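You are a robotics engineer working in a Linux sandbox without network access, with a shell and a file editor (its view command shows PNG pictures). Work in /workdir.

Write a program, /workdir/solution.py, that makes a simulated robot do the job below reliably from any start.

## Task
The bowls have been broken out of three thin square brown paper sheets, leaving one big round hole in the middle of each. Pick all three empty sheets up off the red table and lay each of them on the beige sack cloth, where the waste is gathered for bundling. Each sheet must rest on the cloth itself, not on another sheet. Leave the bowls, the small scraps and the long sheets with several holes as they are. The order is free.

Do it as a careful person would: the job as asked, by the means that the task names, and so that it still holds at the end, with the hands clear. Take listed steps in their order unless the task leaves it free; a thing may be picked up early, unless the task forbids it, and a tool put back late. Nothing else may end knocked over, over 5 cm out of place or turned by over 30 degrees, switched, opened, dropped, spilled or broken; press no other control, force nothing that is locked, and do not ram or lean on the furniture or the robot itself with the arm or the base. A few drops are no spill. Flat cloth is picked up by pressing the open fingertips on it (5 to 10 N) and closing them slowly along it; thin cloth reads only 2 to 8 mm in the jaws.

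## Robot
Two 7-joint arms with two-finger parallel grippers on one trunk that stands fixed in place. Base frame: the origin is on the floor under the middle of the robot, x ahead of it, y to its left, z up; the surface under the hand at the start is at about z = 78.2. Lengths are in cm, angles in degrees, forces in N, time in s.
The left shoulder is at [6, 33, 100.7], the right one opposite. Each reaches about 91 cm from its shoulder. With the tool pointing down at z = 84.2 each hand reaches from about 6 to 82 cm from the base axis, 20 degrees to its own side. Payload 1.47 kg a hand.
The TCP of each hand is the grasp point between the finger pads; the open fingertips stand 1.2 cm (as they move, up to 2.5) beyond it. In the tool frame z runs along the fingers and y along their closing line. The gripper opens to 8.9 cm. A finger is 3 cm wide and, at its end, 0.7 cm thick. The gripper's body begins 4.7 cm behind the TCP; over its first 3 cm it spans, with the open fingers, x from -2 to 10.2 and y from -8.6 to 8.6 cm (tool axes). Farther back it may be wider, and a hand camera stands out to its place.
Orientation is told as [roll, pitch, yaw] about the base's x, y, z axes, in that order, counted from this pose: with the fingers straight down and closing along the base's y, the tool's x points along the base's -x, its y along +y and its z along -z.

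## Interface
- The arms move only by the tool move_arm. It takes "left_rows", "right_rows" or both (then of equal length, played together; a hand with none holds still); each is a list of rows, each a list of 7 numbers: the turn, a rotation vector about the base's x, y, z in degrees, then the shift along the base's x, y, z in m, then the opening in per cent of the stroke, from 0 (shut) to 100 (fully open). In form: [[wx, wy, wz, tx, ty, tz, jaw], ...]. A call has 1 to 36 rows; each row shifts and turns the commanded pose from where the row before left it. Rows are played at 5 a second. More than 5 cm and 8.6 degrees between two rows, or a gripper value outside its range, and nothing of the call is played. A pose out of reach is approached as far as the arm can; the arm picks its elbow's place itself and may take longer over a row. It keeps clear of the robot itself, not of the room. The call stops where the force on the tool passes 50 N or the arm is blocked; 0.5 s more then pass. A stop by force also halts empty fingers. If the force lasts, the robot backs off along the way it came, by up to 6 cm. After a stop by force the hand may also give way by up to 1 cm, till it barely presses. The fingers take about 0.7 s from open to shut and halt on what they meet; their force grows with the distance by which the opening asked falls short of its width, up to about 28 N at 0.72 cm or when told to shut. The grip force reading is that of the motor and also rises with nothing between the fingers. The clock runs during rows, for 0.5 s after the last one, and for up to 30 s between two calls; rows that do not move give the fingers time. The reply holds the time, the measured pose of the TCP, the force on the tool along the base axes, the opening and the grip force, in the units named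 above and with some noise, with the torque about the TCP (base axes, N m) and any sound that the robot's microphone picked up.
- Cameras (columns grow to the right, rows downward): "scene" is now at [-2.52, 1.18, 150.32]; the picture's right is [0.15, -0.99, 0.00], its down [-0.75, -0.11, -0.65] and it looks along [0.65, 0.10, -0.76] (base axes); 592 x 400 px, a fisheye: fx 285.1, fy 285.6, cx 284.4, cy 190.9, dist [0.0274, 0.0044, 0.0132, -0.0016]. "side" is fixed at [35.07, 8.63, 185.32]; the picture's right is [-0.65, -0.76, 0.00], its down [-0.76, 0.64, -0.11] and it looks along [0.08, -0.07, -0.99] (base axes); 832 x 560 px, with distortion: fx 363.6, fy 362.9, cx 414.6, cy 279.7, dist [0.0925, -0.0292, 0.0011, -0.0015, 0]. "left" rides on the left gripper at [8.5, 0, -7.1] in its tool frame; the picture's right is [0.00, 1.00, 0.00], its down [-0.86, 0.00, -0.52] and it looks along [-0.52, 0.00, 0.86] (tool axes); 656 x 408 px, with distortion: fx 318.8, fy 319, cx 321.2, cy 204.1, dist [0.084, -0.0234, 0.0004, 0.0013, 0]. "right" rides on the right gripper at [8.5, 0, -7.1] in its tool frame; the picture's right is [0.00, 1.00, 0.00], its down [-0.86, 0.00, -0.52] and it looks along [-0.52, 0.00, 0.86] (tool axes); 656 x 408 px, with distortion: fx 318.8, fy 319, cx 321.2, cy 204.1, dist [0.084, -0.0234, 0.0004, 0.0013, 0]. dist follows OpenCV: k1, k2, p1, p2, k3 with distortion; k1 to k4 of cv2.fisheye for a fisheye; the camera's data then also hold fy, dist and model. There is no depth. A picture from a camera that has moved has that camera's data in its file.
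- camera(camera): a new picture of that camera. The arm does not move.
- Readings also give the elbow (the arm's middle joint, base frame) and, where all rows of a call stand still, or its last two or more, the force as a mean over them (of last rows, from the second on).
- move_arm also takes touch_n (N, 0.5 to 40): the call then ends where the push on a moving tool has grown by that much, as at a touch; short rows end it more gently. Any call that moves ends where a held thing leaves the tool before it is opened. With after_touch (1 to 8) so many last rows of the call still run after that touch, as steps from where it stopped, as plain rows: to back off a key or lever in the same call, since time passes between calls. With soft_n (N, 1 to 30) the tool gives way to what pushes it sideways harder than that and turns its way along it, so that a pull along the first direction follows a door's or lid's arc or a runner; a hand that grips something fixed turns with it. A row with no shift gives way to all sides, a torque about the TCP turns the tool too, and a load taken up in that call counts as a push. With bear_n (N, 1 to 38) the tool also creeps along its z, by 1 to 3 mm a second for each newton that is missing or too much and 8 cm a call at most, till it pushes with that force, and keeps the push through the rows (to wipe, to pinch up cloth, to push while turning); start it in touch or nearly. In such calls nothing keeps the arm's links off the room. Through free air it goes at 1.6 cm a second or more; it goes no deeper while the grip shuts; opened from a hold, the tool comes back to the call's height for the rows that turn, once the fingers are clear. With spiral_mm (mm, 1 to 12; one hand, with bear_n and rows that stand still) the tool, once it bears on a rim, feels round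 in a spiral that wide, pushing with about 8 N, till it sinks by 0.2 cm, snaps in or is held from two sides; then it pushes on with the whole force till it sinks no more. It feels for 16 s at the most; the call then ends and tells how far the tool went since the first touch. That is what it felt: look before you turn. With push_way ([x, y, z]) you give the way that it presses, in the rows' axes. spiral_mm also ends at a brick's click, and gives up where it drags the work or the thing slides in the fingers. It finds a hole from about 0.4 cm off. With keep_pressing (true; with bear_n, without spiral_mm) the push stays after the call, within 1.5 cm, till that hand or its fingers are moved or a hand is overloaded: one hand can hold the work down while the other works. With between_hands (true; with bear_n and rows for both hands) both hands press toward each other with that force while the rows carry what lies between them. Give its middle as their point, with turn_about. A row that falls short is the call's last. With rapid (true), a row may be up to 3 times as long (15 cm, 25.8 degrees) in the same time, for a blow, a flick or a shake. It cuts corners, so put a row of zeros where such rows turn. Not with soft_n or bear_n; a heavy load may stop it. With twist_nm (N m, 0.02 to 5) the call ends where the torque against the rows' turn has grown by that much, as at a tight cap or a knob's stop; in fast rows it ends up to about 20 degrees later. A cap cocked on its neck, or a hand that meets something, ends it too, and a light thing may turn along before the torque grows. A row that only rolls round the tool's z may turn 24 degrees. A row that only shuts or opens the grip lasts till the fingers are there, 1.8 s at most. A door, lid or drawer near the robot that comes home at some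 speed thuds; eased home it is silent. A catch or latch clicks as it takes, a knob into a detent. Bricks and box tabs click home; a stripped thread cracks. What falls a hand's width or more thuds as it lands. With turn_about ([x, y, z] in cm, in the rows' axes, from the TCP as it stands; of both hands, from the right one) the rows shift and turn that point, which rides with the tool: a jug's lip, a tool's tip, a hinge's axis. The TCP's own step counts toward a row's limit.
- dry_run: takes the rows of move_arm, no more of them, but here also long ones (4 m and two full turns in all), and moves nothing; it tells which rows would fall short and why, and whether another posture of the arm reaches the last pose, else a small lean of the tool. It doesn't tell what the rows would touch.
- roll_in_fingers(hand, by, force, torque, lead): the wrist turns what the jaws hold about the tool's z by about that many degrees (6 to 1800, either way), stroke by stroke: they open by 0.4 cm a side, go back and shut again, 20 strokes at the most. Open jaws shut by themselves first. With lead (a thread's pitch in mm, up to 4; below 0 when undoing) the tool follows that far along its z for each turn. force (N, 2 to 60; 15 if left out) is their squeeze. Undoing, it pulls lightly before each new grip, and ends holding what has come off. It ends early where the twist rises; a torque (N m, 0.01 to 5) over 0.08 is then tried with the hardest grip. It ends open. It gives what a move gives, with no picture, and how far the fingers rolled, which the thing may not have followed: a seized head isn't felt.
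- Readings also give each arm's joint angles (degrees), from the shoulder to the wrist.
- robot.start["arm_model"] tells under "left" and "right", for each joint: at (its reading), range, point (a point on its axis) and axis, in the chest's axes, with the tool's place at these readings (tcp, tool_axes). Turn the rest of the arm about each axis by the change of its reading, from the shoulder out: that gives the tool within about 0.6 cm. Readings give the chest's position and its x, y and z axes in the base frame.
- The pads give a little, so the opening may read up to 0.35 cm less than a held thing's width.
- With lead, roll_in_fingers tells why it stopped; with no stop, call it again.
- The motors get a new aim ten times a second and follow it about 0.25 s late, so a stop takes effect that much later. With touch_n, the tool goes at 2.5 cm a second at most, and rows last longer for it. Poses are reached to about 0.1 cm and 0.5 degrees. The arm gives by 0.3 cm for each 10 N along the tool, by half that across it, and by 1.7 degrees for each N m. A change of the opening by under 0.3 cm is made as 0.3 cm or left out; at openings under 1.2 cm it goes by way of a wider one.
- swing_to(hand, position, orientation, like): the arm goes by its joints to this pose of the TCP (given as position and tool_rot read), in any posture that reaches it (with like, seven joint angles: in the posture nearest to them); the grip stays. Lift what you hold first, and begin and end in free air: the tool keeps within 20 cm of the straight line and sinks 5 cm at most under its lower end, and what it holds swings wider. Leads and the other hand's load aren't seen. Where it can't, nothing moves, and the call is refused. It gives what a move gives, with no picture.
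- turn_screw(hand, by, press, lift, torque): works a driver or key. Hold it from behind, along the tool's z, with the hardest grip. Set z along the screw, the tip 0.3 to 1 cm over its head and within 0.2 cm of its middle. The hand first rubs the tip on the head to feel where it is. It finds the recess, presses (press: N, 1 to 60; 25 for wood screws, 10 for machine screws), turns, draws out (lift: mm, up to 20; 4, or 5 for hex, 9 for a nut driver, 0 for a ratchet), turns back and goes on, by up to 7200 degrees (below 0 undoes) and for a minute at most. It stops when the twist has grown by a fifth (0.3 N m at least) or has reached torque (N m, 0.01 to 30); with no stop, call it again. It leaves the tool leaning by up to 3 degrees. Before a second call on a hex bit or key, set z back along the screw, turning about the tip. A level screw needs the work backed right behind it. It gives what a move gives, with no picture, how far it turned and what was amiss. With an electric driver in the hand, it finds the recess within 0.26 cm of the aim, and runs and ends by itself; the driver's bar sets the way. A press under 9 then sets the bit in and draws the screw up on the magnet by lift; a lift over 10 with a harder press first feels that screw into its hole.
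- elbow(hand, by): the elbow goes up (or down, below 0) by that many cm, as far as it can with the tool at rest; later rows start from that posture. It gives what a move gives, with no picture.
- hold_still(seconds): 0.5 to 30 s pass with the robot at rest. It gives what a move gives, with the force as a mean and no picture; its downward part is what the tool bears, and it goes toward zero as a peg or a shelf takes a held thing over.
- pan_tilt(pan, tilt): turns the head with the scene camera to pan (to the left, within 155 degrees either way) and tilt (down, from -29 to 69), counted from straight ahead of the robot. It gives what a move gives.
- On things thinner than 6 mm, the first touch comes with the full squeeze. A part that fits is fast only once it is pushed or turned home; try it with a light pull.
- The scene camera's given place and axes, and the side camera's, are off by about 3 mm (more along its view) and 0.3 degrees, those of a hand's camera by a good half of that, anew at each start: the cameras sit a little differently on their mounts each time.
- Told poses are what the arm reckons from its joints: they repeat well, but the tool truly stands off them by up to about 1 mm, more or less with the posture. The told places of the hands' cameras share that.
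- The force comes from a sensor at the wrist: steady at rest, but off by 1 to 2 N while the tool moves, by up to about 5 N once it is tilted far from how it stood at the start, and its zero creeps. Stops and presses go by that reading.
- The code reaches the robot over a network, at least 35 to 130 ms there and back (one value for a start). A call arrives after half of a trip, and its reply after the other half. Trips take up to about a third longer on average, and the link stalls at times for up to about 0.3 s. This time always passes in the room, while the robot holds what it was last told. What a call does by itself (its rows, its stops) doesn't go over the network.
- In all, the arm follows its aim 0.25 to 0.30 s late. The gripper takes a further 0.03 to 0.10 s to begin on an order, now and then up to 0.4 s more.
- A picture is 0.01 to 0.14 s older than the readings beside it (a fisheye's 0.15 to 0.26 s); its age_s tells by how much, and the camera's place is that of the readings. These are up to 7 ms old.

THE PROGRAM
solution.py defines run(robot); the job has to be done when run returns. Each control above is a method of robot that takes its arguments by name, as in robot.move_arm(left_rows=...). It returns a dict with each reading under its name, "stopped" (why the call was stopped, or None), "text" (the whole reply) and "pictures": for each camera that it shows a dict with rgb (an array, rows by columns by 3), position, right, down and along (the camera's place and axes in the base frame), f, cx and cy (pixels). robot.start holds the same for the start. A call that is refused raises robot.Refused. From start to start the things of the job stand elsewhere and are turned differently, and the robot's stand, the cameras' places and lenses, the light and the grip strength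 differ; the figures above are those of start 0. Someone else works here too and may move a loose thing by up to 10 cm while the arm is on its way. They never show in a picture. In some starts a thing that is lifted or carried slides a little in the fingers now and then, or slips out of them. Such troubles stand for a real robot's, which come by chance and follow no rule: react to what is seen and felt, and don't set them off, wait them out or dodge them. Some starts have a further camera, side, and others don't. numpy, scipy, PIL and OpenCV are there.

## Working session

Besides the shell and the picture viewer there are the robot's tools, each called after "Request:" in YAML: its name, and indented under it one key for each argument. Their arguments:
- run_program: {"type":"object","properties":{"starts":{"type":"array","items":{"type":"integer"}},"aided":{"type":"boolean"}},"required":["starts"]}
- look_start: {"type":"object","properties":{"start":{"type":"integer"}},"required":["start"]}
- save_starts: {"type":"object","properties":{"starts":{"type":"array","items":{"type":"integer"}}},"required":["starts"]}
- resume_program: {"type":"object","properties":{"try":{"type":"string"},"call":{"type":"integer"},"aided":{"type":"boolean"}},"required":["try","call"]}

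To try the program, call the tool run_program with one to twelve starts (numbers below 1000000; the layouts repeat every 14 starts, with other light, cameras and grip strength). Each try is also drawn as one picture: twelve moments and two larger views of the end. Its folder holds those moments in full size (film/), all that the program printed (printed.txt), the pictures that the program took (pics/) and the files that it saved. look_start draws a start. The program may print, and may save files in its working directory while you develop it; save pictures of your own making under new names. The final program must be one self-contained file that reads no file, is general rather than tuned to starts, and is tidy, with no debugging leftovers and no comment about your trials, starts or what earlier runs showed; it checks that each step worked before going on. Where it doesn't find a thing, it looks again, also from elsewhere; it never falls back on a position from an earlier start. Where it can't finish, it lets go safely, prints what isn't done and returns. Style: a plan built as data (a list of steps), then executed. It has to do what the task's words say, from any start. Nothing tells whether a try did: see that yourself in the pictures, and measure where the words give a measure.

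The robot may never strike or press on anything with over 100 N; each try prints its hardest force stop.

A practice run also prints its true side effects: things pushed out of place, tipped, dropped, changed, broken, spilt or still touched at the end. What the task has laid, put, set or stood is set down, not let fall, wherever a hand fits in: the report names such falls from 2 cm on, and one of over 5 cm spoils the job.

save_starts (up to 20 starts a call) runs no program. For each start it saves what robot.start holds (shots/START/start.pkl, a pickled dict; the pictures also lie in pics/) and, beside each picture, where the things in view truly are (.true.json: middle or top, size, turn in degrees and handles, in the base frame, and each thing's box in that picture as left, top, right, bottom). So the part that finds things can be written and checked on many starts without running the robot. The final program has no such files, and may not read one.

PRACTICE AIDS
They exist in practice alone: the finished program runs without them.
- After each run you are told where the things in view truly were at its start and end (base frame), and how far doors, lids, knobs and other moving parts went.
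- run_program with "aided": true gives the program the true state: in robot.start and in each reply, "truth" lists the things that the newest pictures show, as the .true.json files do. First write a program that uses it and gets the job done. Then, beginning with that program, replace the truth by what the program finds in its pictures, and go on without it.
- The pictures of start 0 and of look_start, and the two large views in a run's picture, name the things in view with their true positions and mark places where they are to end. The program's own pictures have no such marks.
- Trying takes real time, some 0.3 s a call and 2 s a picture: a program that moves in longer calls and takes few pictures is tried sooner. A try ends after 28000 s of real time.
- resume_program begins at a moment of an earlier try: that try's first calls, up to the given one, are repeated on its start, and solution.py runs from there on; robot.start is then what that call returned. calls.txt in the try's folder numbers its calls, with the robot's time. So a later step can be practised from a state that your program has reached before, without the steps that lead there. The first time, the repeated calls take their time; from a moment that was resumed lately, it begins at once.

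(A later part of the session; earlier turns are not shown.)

```bash
cd /workdir; ls dev runs | head -60; wc -l dev/p*.py; cat dev/build.sh; cat dev/p1_head.py dev/p2_vision.py
```

```text
dev:
base.py
build.sh
cam.py
dbgfit.py
e1.py
e2.py
e3.py
e4.py
e5.py
e6.py
e7.py
kin.py
m.py
mont.py
p1_head.py
p2_vision.py
p3_arms.py
p4_old.py
p4_plan.py
p5_job.py
p9_debug.py
scene_a.png
scene_b.png
side0.png
stats.py
t.png
tv.py
v.png

runs:
002_start0
003_start0
004_start0
005_start0
007_start1
008_start0
009_start0
009_start1
010_start1
011_start1
012_start1
013_start0
013_start1
014_start0
014_start1
   56 dev/p1_head.py
  250 dev/p2_vision.py
  126 dev/p3_arms.py
  404 dev/p4_old.py
  128 dev/p4_plan.py
  271 dev/p5_job.py
   60 dev/p9_debug.py
 1295 total
#!/bin/sh
cd /workdir/dev
P="p1_head.py p2_vision.py p3_arms.py p4_plan.py p5_job.py"
if [ "$1" = final ]; then cat $P > ../solution.py
else cat $P p9_debug.py $2 > ../solution.py; fi
python3 -c "import ast;ast.parse(open('/workdir/solution.py').read())"
"""Lay the three holed paper sheets side by side on the sack cloth.

A sheet is too thin to pinch off the table, so it is slid by its hole part way over the
table's front edge, taken there by its faces, carried low, and laid down far edge first.
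Lengths are in cm, angles in degrees, places in the robot's base frame.
"""
from dataclasses import dataclass

import cv2
import numpy as np
from scipy import ndimage
from scipy.optimize import least_squares
from scipy.spatial.transform import Rotation

UP = np.array([0.0, 0.0, 1.0])

SHEET_COUNT = 3
HALF_SIDE = 9.0
HOLE_RADIUS = 6.5
SHEET_RISE = 0.25           # a sheet's middle plane over the table
CLOTH_RISE = 0.5            # the cloth's hem over the table
LAID_RISE = 1.8             # a sheet's middle plane on the wavy cloth
TABLE_GUESS = 78.2          # replaced by the height felt at the first touch

BROWN = 0.065               # yellowness, over the table's, from which a pixel is paper
RED = 0.06                  # redness from which a pixel is table


class Failed(Exception):
    """A step did not do what it should."""


def turn(axis, degrees):
    return Rotation.from_euler(axis, degrees, degrees=True).as_matrix()


def heading(degrees):
    return turn("z", degrees)[:, 0]


def bearing(way):
    return float(np.degrees(np.arctan2(way[1], way[0])))


def wrap(degrees, period):
    return (degrees + period / 2) % period - period / 2


def on_level(point, z):
    return np.array([point[0], point[1], z], float)


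def apart(a, b):
    return float(np.hypot(a[0] - b[0], a[1] - b[1]))


# ---------------------------------------------------------------------------- seeing

@dataclass
class Patch:
    """A flat rectangle: its middle, its axes (columns, the last one normal), its half sides."""
    centre: np.ndarray
    axes: np.ndarray
    half: tuple = (HALF_SIDE, HALF_SIDE)

    @property
    def yaw(self):
        return bearing(self.axes[:, 0])

    def world(self, local):
        return self.centre + np.asarray(local, float) @ self.axes[:, :2].T

    def local(self, points):
        return (np.asarray(points, float) - self.centre) @ self.axes[:, :2]

    def corners(self):
        return self.world(np.array([[1, 1], [-1, 1], [-1, -1], [1, -1]]) * self.half)

    def grid(self, cell):
        """Points all over the patch; the first index runs along its first axis."""
        a, b = (np.arange(-h, h + cell / 2, cell) for h in self.half)
        return self.world(np.stack(np.meshgrid(a, b, indexing="ij"), axis=-1))

    def depth(self, points):
        """How far inside the outline points lie (below 0: outside)."""
        return (np.array(self.half) - np.abs(self.local(points))).min(-1)

    def margin(self, other):
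        """How far the other patch stays inside this one (below 0: it sticks out)."""
        return float(self.depth(other.corners()).min())

    def gap(self, other):
        """The clear width between two patches, seen from above (below 0: they overlap)."""
        ways = np.array([heading(p.yaw + k) for p in (self, other) for k in (0, 90)]).T
        a, b = self.corners() @ ways, other.corners() @ ways
        return float(np.maximum(a.min(0) - b.max(0), b.min(0) - a.max(0)).max())


def level(centre, yaw=0.0, half=(HALF_SIDE, HALF_SIDE)):
    return Patch(np.array(centre, float), turn("z", yaw), half)


class View:
    """One picture, with its colours split into the measures that tell the things apart."""

    def __init__(self, picture):
        self.picture = picture
        self.position = np.array(picture["position"], float)
        self.axes = np.array([picture[k] for k in ("right", "down", "along")], float).T
        r, g, b = cv2.split(cv2.GaussianBlur(picture["rgb"].astype(np.float32), (0, 0), 0.7))
        self.light = r + g + b
        self.red = (r - g) / (self.light + 100)
        self.yellow = (g - b) / (self.light + 100)
        table = (self.red > RED) & (self.red > 2 * self.yellow)
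        if table.sum() > 500:
            self.yellow -= np.median(self.yellow[table])

    def pixels(self, points):
        """Columns and rows of base-frame points; far outside where the lens cannot see them."""
        p = self.picture
        x, y, z = np.moveaxis((points - self.position) @ self.axes, -1, 0)
        k = list(p.get("dist", [])) + [0.0] * 5
        off = np.arctan2(np.hypot(x, y), z)
        if p.get("model") == "fisheye":
            seen = off < 1.1
            bent = off * np.polyval([k[3], k[2], k[1], k[0], 1.0], off ** 2)
            u, v = (w * bent / np.maximum(np.hypot(x, y), 1e-9) for w in (x, y))
        else:
            seen = off < 0.95
            a, b = (np.where(seen, w / np.maximum(z, 1e-9), 0.0) for w in (x, y))
            r2 = a * a + b * b
            gain = np.polyval([k[4], k[1], k[0], 1.0], r2)
            u = a * gain + 2 * k[2] * a * b + k[3] * (r2 + 2 * a * a)
            v = b * gain + 2 * k[3] * a * b + k[2] * (r2 + 2 * b * b)
        return (np.where(seen, p["f"] * u + p["cx"], -99.0),
                np.where(seen, p.get("fy", p["f"]) * v + p["cy"], -99.0))

    def sample(self, points, *layers):
        """The layers' values at base-frame points, NaN outside the picture."""
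        columns, rows = self.pixels(points)
        values = [ndimage.map_coordinates(layer, [rows, columns], order=1, cval=np.nan)
                  for layer in layers]
        return values if len(values) > 1 else values[0]


def sheet_template(yaw, cell):
    """Weights that sum to 1 over a brown square with a clear hole and clear surroundings."""
    span = np.arange(-16, 16 + cell / 2, cell)
    local = np.stack(np.meshgrid(span, span, indexing="ij"), axis=-1) @ turn("z", yaw)[:2, :2]
    radius, box = np.linalg.norm(local, axis=-1), np.abs(local).max(-1)
    paper = (radius > HOLE_RADIUS + 0.3) & (box < HALF_SIDE - 0.3)
    hole = radius < HOLE_RADIUS - 0.8
    around = (box > HALF_SIDE + 0.8) & (box < HALF_SIDE + 2.2)
    weights = paper / paper.sum() - 0.7 * hole / hole.sum() - 0.5 * around / around.sum()
    return weights.astype(np.float32)


def find_sheets(view, area, least=0.4):
    """The sheets that lie in the plane of a patch, best match first."""
    cell, yaws = 0.5, np.arange(-45, 45, 5.0)
    points = area.grid(cell)
    brown = (view.sample(points, view.yellow) > BROWN).astype(np.float32)
    scores = np.array([cv2.filter2D(brown, -1, sheet_template(yaw, cell),
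                                    borderType=cv2.BORDER_CONSTANT) for yaw in yaws])
    sheets = []
    while scores.max() > least:
        k, i, j = np.unravel_index(scores.argmax(), scores.shape)
        sheets.append(Patch(points[i, j], area.axes @ turn("z", yaws[k])))
        scores[:, np.linalg.norm(points - points[i, j], axis=-1) < 7.0] = 0.0
    return sheets


def sheet_outline():
    """Points along a sheet's sides and hole, and the way off the paper at each."""
    along = np.linspace(-7.5, 7.5, 16)
    sides = [heading(a)[:2] for a in (0, 90, 180, 270)]
    spokes = [heading(a)[:2] for a in np.arange(0, 360, 6)]
    points = [HALF_SIDE * n + t * np.array([-n[1], n[0]]) for n in sides for t in along]
    points += [HOLE_RADIUS * n for n in spokes]
    return np.array(points), np.array([n for n in sides for _ in along] + [-n for n in spokes])


def trace_outline(view, sheet, reach):
    """Which outline points have a paper edge within reach, and where those edges are."""
    points, ways = sheet_outline()
    offsets = np.linspace(-reach, reach, 31)
    probes = sheet.world(points[:, None] + offsets[:, None] * ways[:, None])
    profile = view.sample(probes, view.yellow)
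    inner, outer = profile[:, :3].mean(1), profile[:, -3:].mean(1)
    found = (inner > BROWN) & (inner - outer > 0.035) & np.isfinite(profile).all(1)
    share = np.clip((profile[found] - outer[found, None]) / (inner - outer)[found, None], 0, 1)
    shift = reach * (2 * share.mean(1) - 1)
    return found, sheet.world(points[found] + shift[:, None] * ways[found])


def fit_sheet(view, sheet, least=0.3):
    """Shift and turn a sheet in its plane until its outline fits the picture, or None.

    Blur makes the paper look narrower at every edge, and an error in height scales it.
    """
    _, ways = sheet_outline()
    on_hole = np.arange(len(ways)) >= 64

    def changed(change):
        return Patch(sheet.world(change[:2]), sheet.axes @ turn("z", change[2]))

    def misses(change):
        blur, scale = change[3:]
        hits = changed(change).local(edges) * (1 + scale)
        return blur + np.where(on_hole[found], HOLE_RADIUS - np.linalg.norm(hits, axis=1),
                               (hits * ways[found]).sum(1) - HALF_SIDE)

    best = np.zeros(5)
    for reach in (1.5, 1.4, 1.2):
        found, edges = trace_outline(view, changed(best), reach)
        if found.mean() < least * 0.6:
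            return None
        best = least_squares(misses, best, loss="cauchy", f_scale=0.25,
                             bounds=([-3, -3, -20, -0.3, -0.08], [3, 3, 20, 0.7, 0.08])).x
    return changed(best) if (np.abs(misses(best)) < 0.5).sum() >= least * len(ways) else None


def measure_sheets(view, area):
    fits = [fit_sheet(view, sheet) for sheet in find_sheets(view, area)]
    return [sheet for sheet in fits if sheet]


def find_edge(view, z, y_from, y_to):
    """The table's front edge as the factors of x = a * y + b, or None."""
    cell = 0.1
    strip = Patch(np.array([32.0, (y_from + y_to) / 2, z]), np.eye(3), (20, (y_to - y_from) / 2))
    points = strip.grid(cell)[:, ::5]
    red, yellow = view.sample(points, view.red, view.yellow)
    table = ndimage.binary_opening((red > RED) & (yellow < 0.035), np.ones((12, 1)))
    rows, columns = table.argmax(0), np.arange(table.shape[1])
    before = np.maximum(rows - 8, 0)
    bare = (rows > 8) & (red[before, columns] < 0.7 * RED)
    x, y = points[rows[bare], columns[bare], :2].T
    if len(x) < 12:
        return None
    lines = [(a, b) for a in np.linspace(-0.15, 0.15, 31) for b in (x - a * y)[::2]]
    near = max((np.abs(x - a * y - b) < 0.35 for a, b in lines), key=np.sum)
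    if near.sum() < max(12, 0.5 * len(x)) or np.ptp(y[near]) < 12:
        return None
    return np.polyfit(y[near], x[near], 1)


def fit_rectangle(points, votes, patch):
    """Turn a patch and move its sides, so that it holds the largest sum of votes."""
    near = np.all(np.abs(patch.local(points)) < np.array(patch.half) + 7, axis=-1) & (votes != 0)
    points, votes = points[near], votes[near]
    fits = []
    for yaw in patch.yaw + np.arange(-8, 8.1, 0.5):
        frame = Patch(patch.centre, turn("z", yaw))
        local = frame.local(points)
        bounds = np.array([[-h, h] for h in patch.half])
        for axis in (0, 1, 0, 1):
            low, high = bounds[1 - axis]
            band = (local[:, 1 - axis] > low) & (local[:, 1 - axis] < high)
            order = np.argsort(local[band, axis])
            places, total = local[band, axis][order], np.cumsum(votes[band][order])
            start = np.where(places < 0, total, np.inf).argmin()
            end = np.where(places > 0, total, -np.inf).argmax()
            bounds[axis] = places[start], places[end]
        fits.append((total[end] - total[start],
                     Patch(frame.world(bounds.mean(1)), frame.axes, tuple(np.ptp(bounds, 1) / 2))))
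    return max(fits, key=lambda fit: fit[0])[1]


def find_cloth(view, z, sheets, rough=None):
    """The largest beige rectangle in reach; its first axis points away from the robot."""
    cell = 0.5
    points = Patch(np.array([80.0, 0.0, z]), np.eye(3), (50, 80)).grid(cell)
    red, yellow, light = view.sample(points, view.red, view.yellow, view.light)
    covered = np.zeros(red.shape, bool)
    for sheet in sheets:
        covered |= np.abs(sheet.local(points)).max(-1) < HALF_SIDE + 1.0
    table = (red > RED) & (yellow < 0.035)
    if not table.any():
        return None
    usual = np.median(light[table])
    beige = (red - yellow < 0.45 * np.median((red - yellow)[table])) & (light > 1.1 * usual)
    beige &= (yellow > -0.005) & (yellow < BROWN) & ~covered
    if rough is None:
        solid = ndimage.binary_opening(ndimage.binary_closing(beige | covered, iterations=2),
                                       iterations=6)
        labels, count = ndimage.label(solid)
        if not count:
            return None
        largest = 1 + np.argmax(ndimage.sum(beige, labels, range(1, count + 1)))
        spots = points[labels == largest][:, :2].astype(np.float32)
        middle, sides, angle = cv2.minAreaRect(spots)
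        yaw = wrap(angle, 90)
        sides = sides[::-1] if round((angle - yaw) / 90) % 2 else sides
        rough = Patch(on_level(middle, z), turn("z", yaw), (sides[0] / 2, sides[1] / 2))
    hidden = covered | ~(light > 0.45 * usual)
    votes = np.where(hidden, 0.0, np.where(beige, 1.0, -1.0))
    if min(rough.half) < HALF_SIDE:
        return None
    cloth = fit_rectangle(points, votes, fit_rectangle(points, votes, rough))
    inside = np.all(np.abs(cloth.local(points)) < cloth.half, axis=-1)
    if min(cloth.half) < 1.8 * HALF_SIDE or votes[inside].sum() < 0.6 * (~hidden)[inside].sum():
        return None
    return cloth
```

```bash
cd /workdir; cat dev/p3_arms.py dev/p4_plan.py
```

```text
# ---------------------------------------------------------------------------- moving

STROKE = 8.87
TIP = 2.42                  # how far the fingertips stand beyond the TCP, shut or nearly so
DOWN = np.diag([-1.0, 1.0, -1.0])
UPRIGHT_POSTURE = [80.0, -30.0, -45.0, 115.0, -20.0, 85.0, -140.0]
LYING_POSTURE = [60.0, 15.0, 30.0, 140.0, -90.0, 70.0, 65.0]


@dataclass
class Pose:
    """Where a hand is to be: its TCP, its tool axes (columns) and its opening."""
    position: np.ndarray
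    axes: np.ndarray
    opening: float

    def shifted(self, shift):
        return Pose(self.position + shift, self.axes, self.opening)


def upright(position, yaw=0.0, opening=STROKE):
    return Pose(np.array(position, float), turn("z", yaw) @ DOWN, opening)


def watching(position, target):
    """A pose in which the hand's camera sees the target clear of the fingers."""
    way = target - position
    lean = np.degrees(np.arctan2(np.hypot(way[0], way[1]), -way[2])) - 23.0
    return Pose(position, turn("z", bearing(way)) @ turn("y", -lean) @ DOWN, STROKE)


def lying(pitch):
    """Tool axes with one finger over the other, pointing along x and down by pitch."""
    return turn("y", pitch - 90) @ turn("z", -90) @ DOWN


def rows_between(start, end, step, step_turn):
    spin = Rotation.from_matrix(end.axes @ start.axes.T).as_rotvec(degrees=True)
    shift = end.position - start.position
    count = int(max(np.linalg.norm(shift) / step, np.linalg.norm(spin) / step_turn)) + 1
    openings = np.linspace(start.opening, end.opening, count + 1)[1:]
    return [[float(v) for v in (*spin / count, *shift / count / 100, min(100, 100 * o / STROKE))]
            for o in openings]


class Arms:
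    """The robot's controls in terms of poses, with the newest readings."""

    def __init__(self, robot):
        self.robot = robot
        self.reading = dict(robot.start)
        self.opening = {hand: self.width(hand) for hand in ("left", "right")}

    def call(self, control, **arguments):
        try:
            reply = getattr(self.robot, control)(**arguments)
        except self.robot.Refused as refusal:
            raise Failed(f"{control} was refused: {refusal}") from refusal
        self.reading.update(reply)
        return reply

    def view(self, camera):
        return View(self.call("camera", camera=camera)["pictures"][camera])

    def width(self, hand):
        return self.reading[f"{hand}_gripper_width"]

    def pose(self, hand):
        return Pose(np.array(self.reading[f"{hand}_position"], float),
                    turn("xyz", self.reading[f"{hand}_tool_rot"]) @ DOWN, self.opening[hand])

    def rows(self, hand, path, step, step_turn):
        return [row for start, end in zip([self.pose(hand), *path], path)
                for row in rows_between(start, end, step, step_turn)]

    def play(self, hand, path, step=4.0, step_turn=7.0, **options):
        """Go along a path of poses; returns why the hand was stopped, or None."""
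        rows = self.rows(hand, path, step, step_turn)
        for first in range(0, len(rows), 36):
            part = rows[first:first + 36]
            stopped = self.call("move_arm", **{f"{hand}_rows": part}, **options)["stopped"]
            self.opening[hand] = part[-1][-1] * STROKE / 100
            if stopped:
                return stopped
        return None

    def is_at(self, hand, goal, within=0.6):
        now = self.pose(hand)
        off = Rotation.from_matrix(goal.axes @ now.axes.T).magnitude()
        return np.linalg.norm(goal.position - now.position) < within and np.degrees(off) < 3

    def move(self, hand, *path, **options):
        """Go along a path, and fail unless the hand gets to its end."""
        stopped = self.play(hand, path, **options)
        if not stopped and not self.is_at(hand, path[-1]):
            stopped = self.play(hand, path[-1:], **options)
        if stopped or not self.is_at(hand, path[-1]):
            raise Failed(f"the {hand} hand did not get there: {stopped or 'out of reach'}")

    def swing(self, hand, goal, posture):
        """Go through free air by the joints, ending near a posture far from their limits."""
        angles = Rotation.from_matrix(goal.axes @ DOWN).as_euler("xyz", degrees=True)
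        self.call("swing_to", hand=hand, position=goal.position.tolist(),
                  orientation=angles.tolist(), like=posture)

    def set_jaws(self, hand, opening):
        self.opening[hand] = opening
        self.call("move_arm", **{f"{hand}_rows": [[0.0] * 6 + [100 * opening / STROKE]]})

    def can_reach(self, hand, path):
        rows = self.rows(hand, path, 400.0, 360.0)
        return "every row is in reach" in self.call("dry_run", **{f"{hand}_rows": rows})["text"]

    def touch_down(self, hand, lowest, sure_below):
        """Sink until the hand touches; a stop above sure_below counts once it repeats."""
        for _ in range(5):
            before = self.pose(hand)
            goal = Pose(on_level(before.position, lowest), before.axes, before.opening)
            if not self.play(hand, [goal], step=0.3, touch_n=2.5):
                return False
            z = self.pose(hand).position[2]
            if z < sure_below or before.position[2] - z < 0.2:
                break
        return True




# ---------------------------------------------------------------------------- planning

HOLD_BACK = 3.3             # a sheet at the edge has its middle this far inside it
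SPOTS = np.arange(2.0, 20.1, 2.0)       # where along the edge the right hand can take it
BEST_SPOT = 12.0
TOW_LAG = 5.3               # a towed sheet's middle trails the shut fingers by this
BITE = 3.2                  # how far the fingers reach over the sheet
ENTRY_PITCH, CARRY_PITCH, LAY_PITCH, LEAVE_PITCH = 30.0, 15.0, 20.0, 36.0
ENTRY_OPENING = 4.0
WANTED_GAP, WANTED_MARGIN = 3.0, 0.5


@dataclass
class Hold:
    """How a sheet lies in the right hand: its middle from the TCP, and its turn."""
    ahead: float
    left: float
    yaw: float

    def sheet(self, tool):
        plane = tool.axes[:, [2, 0, 1]]
        return Patch(tool.position + plane @ [self.ahead, self.left, 0],
                     plane @ turn("z", self.yaw))

    def rim(self):
        """How far short of the sheet's middle the fingers' line meets its outline."""
        inward = [heading(self.yaw + k) for k in (-90, 0, 90)]
        return min((HALF_SIDE - self.left * n[1]) / n[0] for n in inward if n[0] > 0.01)

    def tool(self, flat, height, slope, pitch=None, opening=0.0):
        """The hand's pose for a sheet that would lie like the flat patch if let down.

        Its far side is at the given height, and it rises from there by slope. Open jaws may
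        be steeper than that, by pitch; the near side then lies on the lower finger.
        """
        tilted = turn("z", flat.yaw) @ turn("y", slope)
        middle = on_level(flat.centre, height) + HALF_SIDE * (heading(flat.yaw) - tilted[:, 0])
        plane = tilted @ turn("z", -self.yaw)
        contact = middle - plane @ [self.rim(), self.left, 0]
        axes = plane @ lying(0.0 if pitch is None else pitch - slope)
        return Pose(contact + axes @ [0, opening / 2, self.rim() - self.ahead], axes, opening)


def slack(pitch, slope):
    """The opening at which a sheet lies loosely between fingers that are steeper than it."""
    return BITE * np.sin(np.radians(pitch - slope)) + 1.2


def grips(sheet, edge):
    """The ways to take a sheet that hangs over the edge, best first: (sheet, hold)."""
    options = []
    for azimuth in np.arange(0.0, 46.0, 5.0):
        flat = level(sheet.centre, azimuth + wrap(sheet.yaw - azimuth, 90))
        frame = level(sheet.centre, azimuth)
        for left in np.arange(-4.0, 4.1, 1.0):
            hold = Hold(0.0, left, flat.yaw - azimuth)
            depth = hold.rim() - BITE
            hold.ahead = depth + TIP
            tips = frame.world([[-depth, -left - 1.5], [-depth, -left + 1.5]])
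            to_table = (np.polyval(edge, tips[:, 1]) - tips[:, 0]).min()
            into_palm = -frame.local(flat.corners())[:, 0].min() - hold.ahead
            if to_table > 1.0 and into_palm < 3.5 and abs(hold.yaw) <= 35:
                cost = abs(left) + 0.15 * abs(hold.yaw) + 0.05 * abs(azimuth - 25)
                options.append((cost, flat, hold))
    return [option[1:] for option in sorted(options, key=lambda option: option[0])]


def grip_path(sheet, hold):
    """The hand's poses over the overhang, before it, round it, and on the way up with it."""
    z = sheet.centre[2]
    entry = hold.tool(sheet, z - 0.85, 0.0, ENTRY_PITCH, ENTRY_OPENING)
    before = entry.shifted(-4.5 * entry.axes[:, 2])
    lift = []
    for share in (0.0, 0.35, 0.7, 1.0):
        slope, pitch = share * CARRY_PITCH, ENTRY_PITCH + share * (CARRY_PITCH - ENTRY_PITCH)
        lift.append(hold.tool(sheet, z + 0.3, slope, pitch, slack(pitch, slope)))
    return [before.shifted(5 * UP), before, entry, *lift]


def crowding(sheet, route, obstacles):
    """How much nearer than it should, and than at first, a sheet passes things on a route."""
    stops = [sheet.centre, *route]
    places = [level(place, sheet.yaw) for a, b in zip(stops, stops[1:])
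              for place in np.linspace(a, b, 12)]
    return sum(max(0.0, min(2.0, sheet.gap(thing)) - min(place.gap(thing) for place in places))
               for thing in obstacles)


def choose_slide(sheets, edge, obstacles):
    """The sheet with the shortest clear route to a spot on the edge, and that route."""
    options = []
    for sheet in sheets:
        x, y, z = sheet.centre
        others = obstacles + [other for other in sheets if other is not sheet]
        for along in SPOTS:
            spot = np.array([np.polyval(edge, along) + HOLD_BACK, along, z])
            for bends in ([], [[spot[0] + 2, y, z]], [[max(x, spot[0] + 8), along, z]]):
                route = [*np.array(bends), spot]
                length = sum(map(apart, [sheet.centre, *route], route)) + 10 * len(bends)
                cost = length + 1.5 * abs(along - BEST_SPOT) + 40 * crowding(sheet, route, others)
                options.append((cost, sheet, route))
    return min(options, key=lambda option: option[0])[1:]


def lies_well(sheet, cloth, others):
    return cloth.margin(sheet) > -2.0 and all(sheet.gap(other) > 0.0 for other in others)


def choose_place(cloth, laid):
    """A free place in a quarter of the cloth, the far ones first so that the hand has room."""
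    inset = np.array(cloth.half) - HALF_SIDE - WANTED_MARGIN
    inset = np.minimum(inset, HALF_SIDE + WANTED_GAP)
    nudges = [np.array([a, b]) for a in np.arange(-2, 6.1, 0.5) for b in np.arange(-3, 4.1, 0.5)]

    def room(place):
        gap = min((place.gap(sheet) for sheet in laid), default=np.inf)
        return min(gap / WANTED_GAP, (cloth.margin(place) + 2) / (WANTED_MARGIN + 2), 1.0)

    options = []
    for rank, quarter in enumerate([(1, -1), (-1, -1), (-1, 1), (1, 1)]):
        for nudge in nudges:
            place = Patch(cloth.world((inset - nudge) * quarter), cloth.axes)
            score = min(room(place), 0.5) * 10 + room(place) - 0.6 * rank
            options.append((score - 0.01 * np.abs(nudge).sum(), place))
    place = max(options, key=lambda option: option[0])[1]
    return place if room(place) > 0.2 else None
```

```bash
cd /workdir; cat dev/p5_job.py dev/p9_debug.py
```

```text
# ---------------------------------------------------------------------------- doing

PARK = {"left": upright([18, 60, 108]), "right": upright([18, -60, 108])}
HEAD_AIMS = [(-6, 48), (14, 48), (-28, 45), (-6, 62)]
RIGHT_SHOULDER = np.array([6.0, -33.0])
LOOK_HEIGHT = 19.0          # of the TCP over the table, to measure one sheet
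CARRY_HEIGHT = 4.2          # of the sheet's far side over the table
LAY_CREEP = 1.0             # a sheet slides this far forward as the jaws open
ROUNDS = 7


class Job:
    """What is known of the table, and the steps that a plan is made of."""

    def __init__(self, robot):
        self.arms = Arms(robot)
        self.table = TABLE_GUESS
        self.table_felt = False
        self.edge = None
        self.cloth = None
        self.laid, self.waiting = [], []
        self.sheet = None       # the one being worked on, as last measured
        self.hold = None        # set while it is between the fingers

    # -- looking

    def hover(self, hand, goal, posture=UPRIGHT_POSTURE):
        """Bring an empty hand to a pose high over the table, rising first if it is low."""
        now = self.arms.pose(hand)
        rise = self.table + LOOK_HEIGHT - 4.0 - now.position[2]
        if rise > 0 or abs(now.opening - goal.opening) > 0.3:
            self.arms.play(hand, [Pose(now.position + max(rise, 0) * UP, now.axes, goal.opening)])
        try:
            self.arms.swing(hand, goal, posture)
        except Failed:
            self.arms.move(hand, goal)

    def park(self, hand):
        if not self.arms.is_at(hand, PARK[hand]):
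            self.hover(hand, PARK[hand])

    def look_from_head(self):
        """Find the edge, the cloth and the sheets, turning the head while any is missing."""
        sheets, cloth = [], None
        area = level([62.0, 0.0, self.table + SHEET_RISE], half=(48, 78))
        for pan, tilt in HEAD_AIMS:
            if np.abs(np.subtract(self.arms.reading["head pan, tilt"], (pan, tilt))).max() > 1:
                self.arms.call("pan_tilt", pan=pan, tilt=tilt)
                self.arms.call("hold_still", seconds=0.5)
            view = self.arms.view("scene")
            for sheet in measure_sheets(view, area):
                if all(apart(sheet.centre, known.centre) > 6 for known in sheets):
                    sheets.append(sheet)
            if self.edge is None:
                self.edge = find_edge(view, self.table, -50, 50)
            cloth = cloth or find_cloth(view, self.table + CLOTH_RISE, sheets)
            if len(sheets) >= SHEET_COUNT and cloth and self.edge is not None:
                break
        return sheets, cloth

    def resting(self, view, sheet):
        """Move a sheet along the line of sight to the height that the cloth gives it."""
        share = np.mean(self.cloth.depth(sheet.grid(3.0)) > 0)
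        z = self.table + SHEET_RISE + min(1.0, 1.5 * share) * (LAID_RISE - SHEET_RISE)
        sight = sheet.centre - view.position
        return level(view.position + sight * (z - view.position[2]) / sight[2], sheet.yaw)

    def look_at_cloth(self, rough):
        """Measure the cloth with the right hand's camera; returns the sheets on and near it."""
        for back, height in ((22, 40), (30, 34)):
            out = rough.world([-back, 0])[:2] - RIGHT_SHOULDER
            spot = RIGHT_SHOULDER + out * min(1.0, 55 / np.linalg.norm(out))
            self.hover("right", watching(on_level(spot, self.table + height), rough.centre))
            view = self.arms.view("right")
            area = level(on_level(rough.centre, self.table + LAID_RISE), half=(42, 45))
            sheets = measure_sheets(view, area)
            cloth = find_cloth(view, self.table + CLOTH_RISE, sheets, rough)
            if cloth:
                self.cloth = cloth
                return [self.resting(view, sheet) for sheet in sheets]
        raise Failed("the cloth is not where the head saw it")

    def survey(self):
        """Find everything anew, and sort the sheets into those laid and those waiting."""
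        self.park("left")
        self.park("right")
        sheets, rough = self.look_from_head()
        rough = rough or self.cloth
        if rough is None or self.edge is None:
            raise Failed("the cloth or the table's edge is not to be seen")
        closer = self.look_at_cloth(rough)
        sheets = closer + [s for s in sheets if all(apart(s.centre, c.centre) > 7 for c in closer)]
        self.laid, self.waiting = [], []
        for sheet in sheets:
            done = lies_well(sheet, self.cloth, [s for s in sheets if s is not sheet])
            (self.laid if done else self.waiting).append(sheet)

    def look_down(self, hand, expected):
        """Measure the sheet from above, and the table's edge if that is near."""
        self.hover(hand, upright(on_level(expected + [2, 0, 0], self.table + LOOK_HEIGHT)))
        view = self.arms.view(hand)
        area = level(on_level(expected, self.table + SHEET_RISE), half=(24, 24))
        found = [s for s in measure_sheets(view, area) if apart(s.centre, expected) < 4.0]
        if not found:
            raise Failed("the sheet is not where it should be")
        self.sheet, y = found[0], expected[1]
        edge = find_edge(view, self.table, y - 25, y + 25)
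        if edge is not None and abs(np.polyval(edge - self.edge, y)) < 2.0:
            self.edge = self.edge + [0, np.polyval(edge - self.edge, y)]

    def check_sheet(self, hand):
        """Fail unless a close camera still shows paper, and none in the hole, where it was."""
        view = self.arms.view(hand)
        points = self.sheet.grid(0.5).reshape(-1, 3)
        radius = np.linalg.norm(self.sheet.local(points), axis=1)
        yellow, light = view.sample(points, view.yellow, view.light)
        seen = light > 90
        paper = yellow[seen & (radius > HOLE_RADIUS + 0.6) & (self.sheet.depth(points) > 0.6)]
        hole = yellow[seen & (radius < HOLE_RADIUS - 0.8)]
        if len(paper) < 20 or np.mean(paper > BROWN) < 0.75 or sum(hole > BROWN) > 0.12 * len(hole):
            raise Failed("the sheet has moved")

    # -- planning

    def make_plan(self):
        """The steps that bring one more sheet onto the cloth."""
        place = choose_place(self.cloth, self.laid)
        if place is None:
            raise Failed("no free place on the cloth")
        sheet, route = choose_slide(self.waiting, self.edge, [self.cloth])
        hand = "right" if apart(sheet.centre, RIGHT_SHOULDER) < 58 else "left"
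        return [
            (self.park, {"hand": "left" if hand == "right" else "right"}),
            (self.look_down, {"hand": hand, "expected": sheet.centre}),
            *[(self.tow, {"hand": hand, "goal": goal}) for goal in route],
            (self.trim_overhang, {"hand": hand}),
            (self.park, {"hand": "left"}),
            (self.take, {}),
            (self.inspect, {}),
            (self.park, {"hand": "left"}),
            (self.lay, {"place": place}),
        ]

    # -- steps

    def tow(self, hand, goal):
        """Set the shut fingers in the hole, narrow side first, and draw the sheet along."""
        course = bearing(goal - self.sheet.centre)
        way, easy = heading(course), 60 if hand == "left" else -60
        yaw = easy + wrap(course - easy, 180)
        start, touch = self.sheet.centre + 2.0 * way, self.table + TIP
        self.arms.move(hand, upright(on_level(start, touch + 6), yaw, 0.0),
                       upright(on_level(start, touch + 1.2), yaw, 0.0), step=3.0)
        self.check_sheet(hand)
        if not self.arms.touch_down(hand, touch - 2.0, touch + 0.2 if self.table_felt else 0.0):
            raise Failed("no table under the fingers")
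        z = self.arms.pose(hand).position[2]
        if not self.table_felt:
            self.table, self.table_felt = z - TIP, True
        elif z > touch + 0.4:
            raise Failed("the fingers stand on something")
        path = [upright(on_level(p, z - 0.05), yaw, 0.0) for p in (start, goal + TOW_LAG * way)]
        self.arms.play(hand, path, touch_n=15.0)
        end = self.arms.pose(hand)
        self.arms.play(hand, [end.shifted(0.2 * UP - way), end.shifted(4 * UP - 2 * way)], step=1.5)
        self.look_down(hand, end.position - TOW_LAG * way)

    def trim_overhang(self, hand):
        """See that the sheet hangs over far enough to be gripped, and not so far that it tips."""
        for _ in range(3):
            x, y, z = self.sheet.centre
            along = np.clip(y, SPOTS[0], SPOTS[-1])
            spot = np.array([np.polyval(self.edge, along) + HOLD_BACK, along, z])
            if abs(x - spot[0]) < 0.9 and abs(y - along) < 1.5:
                return
            self.tow(hand, spot)
        raise Failed("the sheet does not come to rest at the edge")

    def take(self):
        """Put a finger under the overhang, raise it until it lies along the pads, and shut."""
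        ready = on_level([self.sheet.centre[0] + 3, 8.0], self.table + LOOK_HEIGHT)
        self.hover("right", Pose(ready, turn("z", 15) @ lying(ENTRY_PITCH), ENTRY_OPENING),
                   LYING_POSTURE)
        for sheet, hold in grips(self.sheet, self.edge)[:40]:
            above, before, entry, *lift = grip_path(sheet, hold)
            spare = before.shifted(-1.0 * before.axes[:, 2])
            if self.arms.can_reach("right", [above, spare, entry, lift[-1]]):
                break
        else:
            raise Failed("the overhang cannot be gripped where it lies")
        self.arms.move("right", above)
        self.check_sheet("right")
        self.arms.move("right", before, step=2.0)
        self.hold = hold
        self.arms.move("right", entry, step=1.0)
        self.arms.move("right", *lift, step=0.8, step_turn=2.5)
        self.arms.set_jaws("right", 0.0)
        self.bring(level(sheet.centre + [2, 0, 0], sheet.yaw))

    def carrying(self, place, slope):
        return self.hold.tool(place, self.table + CARRY_HEIGHT, slope)

    def bring(self, place, slope=CARRY_PITCH):
        self.arms.move("right", self.carrying(place, slope), step=2.5, step_turn=5.0)

    def inspect(self):
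        """Hold the sheet under the left hand's camera, and measure how it lies in the fingers."""
        self.bring(level([np.polyval(self.edge, 0.0) + 21, -4.0, 0.0], self.hold.yaw - 10))
        tool = self.arms.pose("right")
        expected, plane = self.hold.sheet(tool), Hold(0.0, 0.0, 0.0).sheet(tool)
        for offset in ([2, 16, 24], [8, 20, 28]):
            self.hover("left", watching(expected.centre + offset, expected.centre))
            area = Patch(expected.centre, plane.axes, (20, 20))
            for sheet in measure_sheets(self.arms.view("left"), area):
                if apart(sheet.centre, expected.centre) < 6:
                    self.hold = Hold(*plane.local(sheet.centre),
                                     wrap(bearing(plane.axes.T @ sheet.axes[:, 0]), 90))
                    return
        raise Failed("the sheet is not to be seen in the hand")

    def lay(self, place):
        """Set the far side down, lower the near side on the lower finger, and draw it out."""
        hold, far = self.hold, self.table + 1.0
        place = level(place.centre - LAY_CREEP * heading(place.yaw), place.yaw)
        self.bring(place, LAY_PITCH)
        self.arms.move("right", hold.tool(place, far, LAY_PITCH), step=0.7)
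        lowering = [hold.tool(place, far, slope, pitch, slack(pitch, slope))
                    for slope, pitch in ((14, 29), (9, LEAVE_PITCH))]
        self.arms.set_jaws("right", slack(LAY_PITCH, LAY_PITCH))
        self.hold = None
        self.arms.play("right", lowering, step=0.7, step_turn=2.5)
        tip = TIP * np.sin(np.radians(LEAVE_PITCH)) + lowering[-1].opening / 2
        self.arms.touch_down("right", self.table + tip, self.table + tip + 1.5)
        low, back = self.arms.pose("right").shifted(0.3 * UP), -heading(place.yaw - hold.yaw)
        clear = low.shifted(5.0 * back + 1.2 * UP)
        self.arms.play("right", [low, clear], step=0.6)
        self.arms.play("right", [clear.shifted(3 * back + 12 * UP)])

    def let_go(self):
        """After a failed step: leave no sheet in the air, and lift the hands clear."""
        if self.hold and self.arms.opening["right"] == 0 and self.arms.width("right") > 0.02:
            sheet = self.hold.sheet(self.arms.pose("right"))
            try:
                self.lay(level(sheet.centre + LAY_CREEP * heading(sheet.yaw), sheet.yaw))
            except Failed as trouble:
                print(f"While setting the sheet down: {trouble}")
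        if self.hold:
            self.hold = None
            self.arms.set_jaws("right", ENTRY_OPENING)
            now = self.arms.pose("right")
            self.arms.play("right", [now.shifted(-5 * now.axes[:, 2])], step=1.5)


def run(robot):
    job = Job(robot)
    for _ in range(ROUNDS):
        try:
            job.survey()
            if len(job.laid) >= SHEET_COUNT:
                print("All three sheets lie on the cloth, side by side.")
                return
            if not job.waiting:
                raise Failed("a sheet is not to be seen")
            for step, arguments in job.make_plan():
                step(**arguments)
        except Failed as trouble:
            print(f"Looking again: {trouble}")
            job.let_go()
    print(f"Not done: only {len(job.laid)} of {SHEET_COUNT} sheets lie on the cloth.")


# ======================= development tracing (not part of the final program)
import functools
def _fmt(v):
    if isinstance(v,Patch):
        t=np.degrees(np.arccos(np.clip(v.axes[2,2],-1,1)))
        return f'P({v.centre[0]:.1f},{v.centre[1]:.1f},{v.centre[2]:.1f} y{v.yaw:.0f} t{t:.0f}'+(f' h{v.half[0]:.1f},{v.half[1]:.1f}' if v.half[0]!=HALF_SIDE else '')+')'
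    if isinstance(v,Hold): return f'H({v.ahead:.1f},{v.left:.1f},{v.yaw:.0f})'
    if isinstance(v,(list,tuple)): return '['+' '.join(map(_fmt,v))+']'
    if isinstance(v,np.ndarray): return str(v.round(2).tolist())
    if isinstance(v,float): return f'{v:.1f}'
    return str(v)
_last={'t':None}
_call=Arms.call
def _c(self,control,**a):
    try: r=_call(self,control,**a)
    except Failed as e:
        print('      REFUSED',str(e)[:250]); raise
    if control=='camera' and 'truth' in r:
        s=sorted({(tuple(t['centre']),t.get('yaw'),t.get('tilt')) for t in r['truth'] if 'pressed' in t['name']})
        c=[t['centre'] for t in r['truth'] if 'sack' in t['name']][:1]
        if (s,c)!=_last['t']: print('      TRUTH',a['camera'],s,c)
        _last['t']=(s,c)
    if control in('move_arm','swing_to'):
        h=a.get('hand') or ('left' if 'left_rows' in a else 'right')
        st=r['stopped']
        if st and 'changed by as much' in st: st='touch'
        snd=[l for l in r['text'].split('\n') if 'sound' in l.lower() or 'thud' in l.lower() or 'heard' in l.lower()]
        near=[t for t in r.get('truth',[]) if 'pressed' in t['name'] and apart(t['centre'],r[h+'_position'])<16]
        snd=snd+[f"{t['centre']} {t.get('yaw')} {t.get('tilt')}" for t in near[:1]]
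        print(f"      . {r['clock']} {h[0]}{'S' if control=='swing_to' else ''} {r[h+'_position']} {r[h+'_tool_rot']} F{r[h+'_force']} w{r[h+'_gripper_width']} q{[round(x) for x in r[h+'_joint angles']]} {st or ''} {snd or ''}")
    if control=='dry_run': _last['dry']=_last.get('dry',0)+1
    return r
Arms.call=_c
def _wrap(name):
    f=getattr(Job,name)
    @functools.wraps(f)
    def g(self,*a,**k):
        r=f(self,*a,**k)
        if name=='look_from_head': return r
        extra={'survey':lambda:f'laid {_fmt(self.laid)} waiting {_fmt(self.waiting)} cloth {_fmt(self.cloth)} edge {_fmt(self.edge)} gaps {[round(p.gap(q),1) for i,p in enumerate(self.laid) for q in self.laid[:i]]} margins {[round(self.cloth.margin(p),1) for p in self.laid]}',
               'look_down':lambda:f'{_fmt(self.sheet)} edge {np.polyval(self.edge,10):.2f} table {self.table:.2f}','inspect':lambda:_fmt(self.hold)+_fmt(self.hold.sheet(self.arms.pose('right'))),'take':lambda:_fmt(self.hold)+f" az {bearing(self.arms.pose('right').axes[:,2]):.0f} w {self.arms.width('right')}",'carry':lambda:f"w {self.arms.width('right')}"}.get(name,lambda:'')()
        print(f"{self.arms.reading['clock']:6.1f} {name} {_fmt(list(k.values()))} -> {'' if r is None or isinstance(r,View) else _fmt(r)} {extra} dry={_last.get('dry',0)}")
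        return r
    setattr(Job,name,g)
for _n in TRACED if 'TRACED' in globals() else ('survey','look_from_head','look_down','tow','take','inspect','lay'): _wrap(_n)


_run=run
def run(robot):
    import builtins,io
    buf=[]; real=builtins.print
    def keep(*a,**k):
        s=' '.join(map(str,a)); buf.append(s); real(s)
    globals()['print']=keep
    try: _run(robot)
    finally:
        real(' '*2600)
        for s in [s for s in buf if not s.startswith(' ') and not s[0].isdigit()][-6:]: real(s[:160])
```

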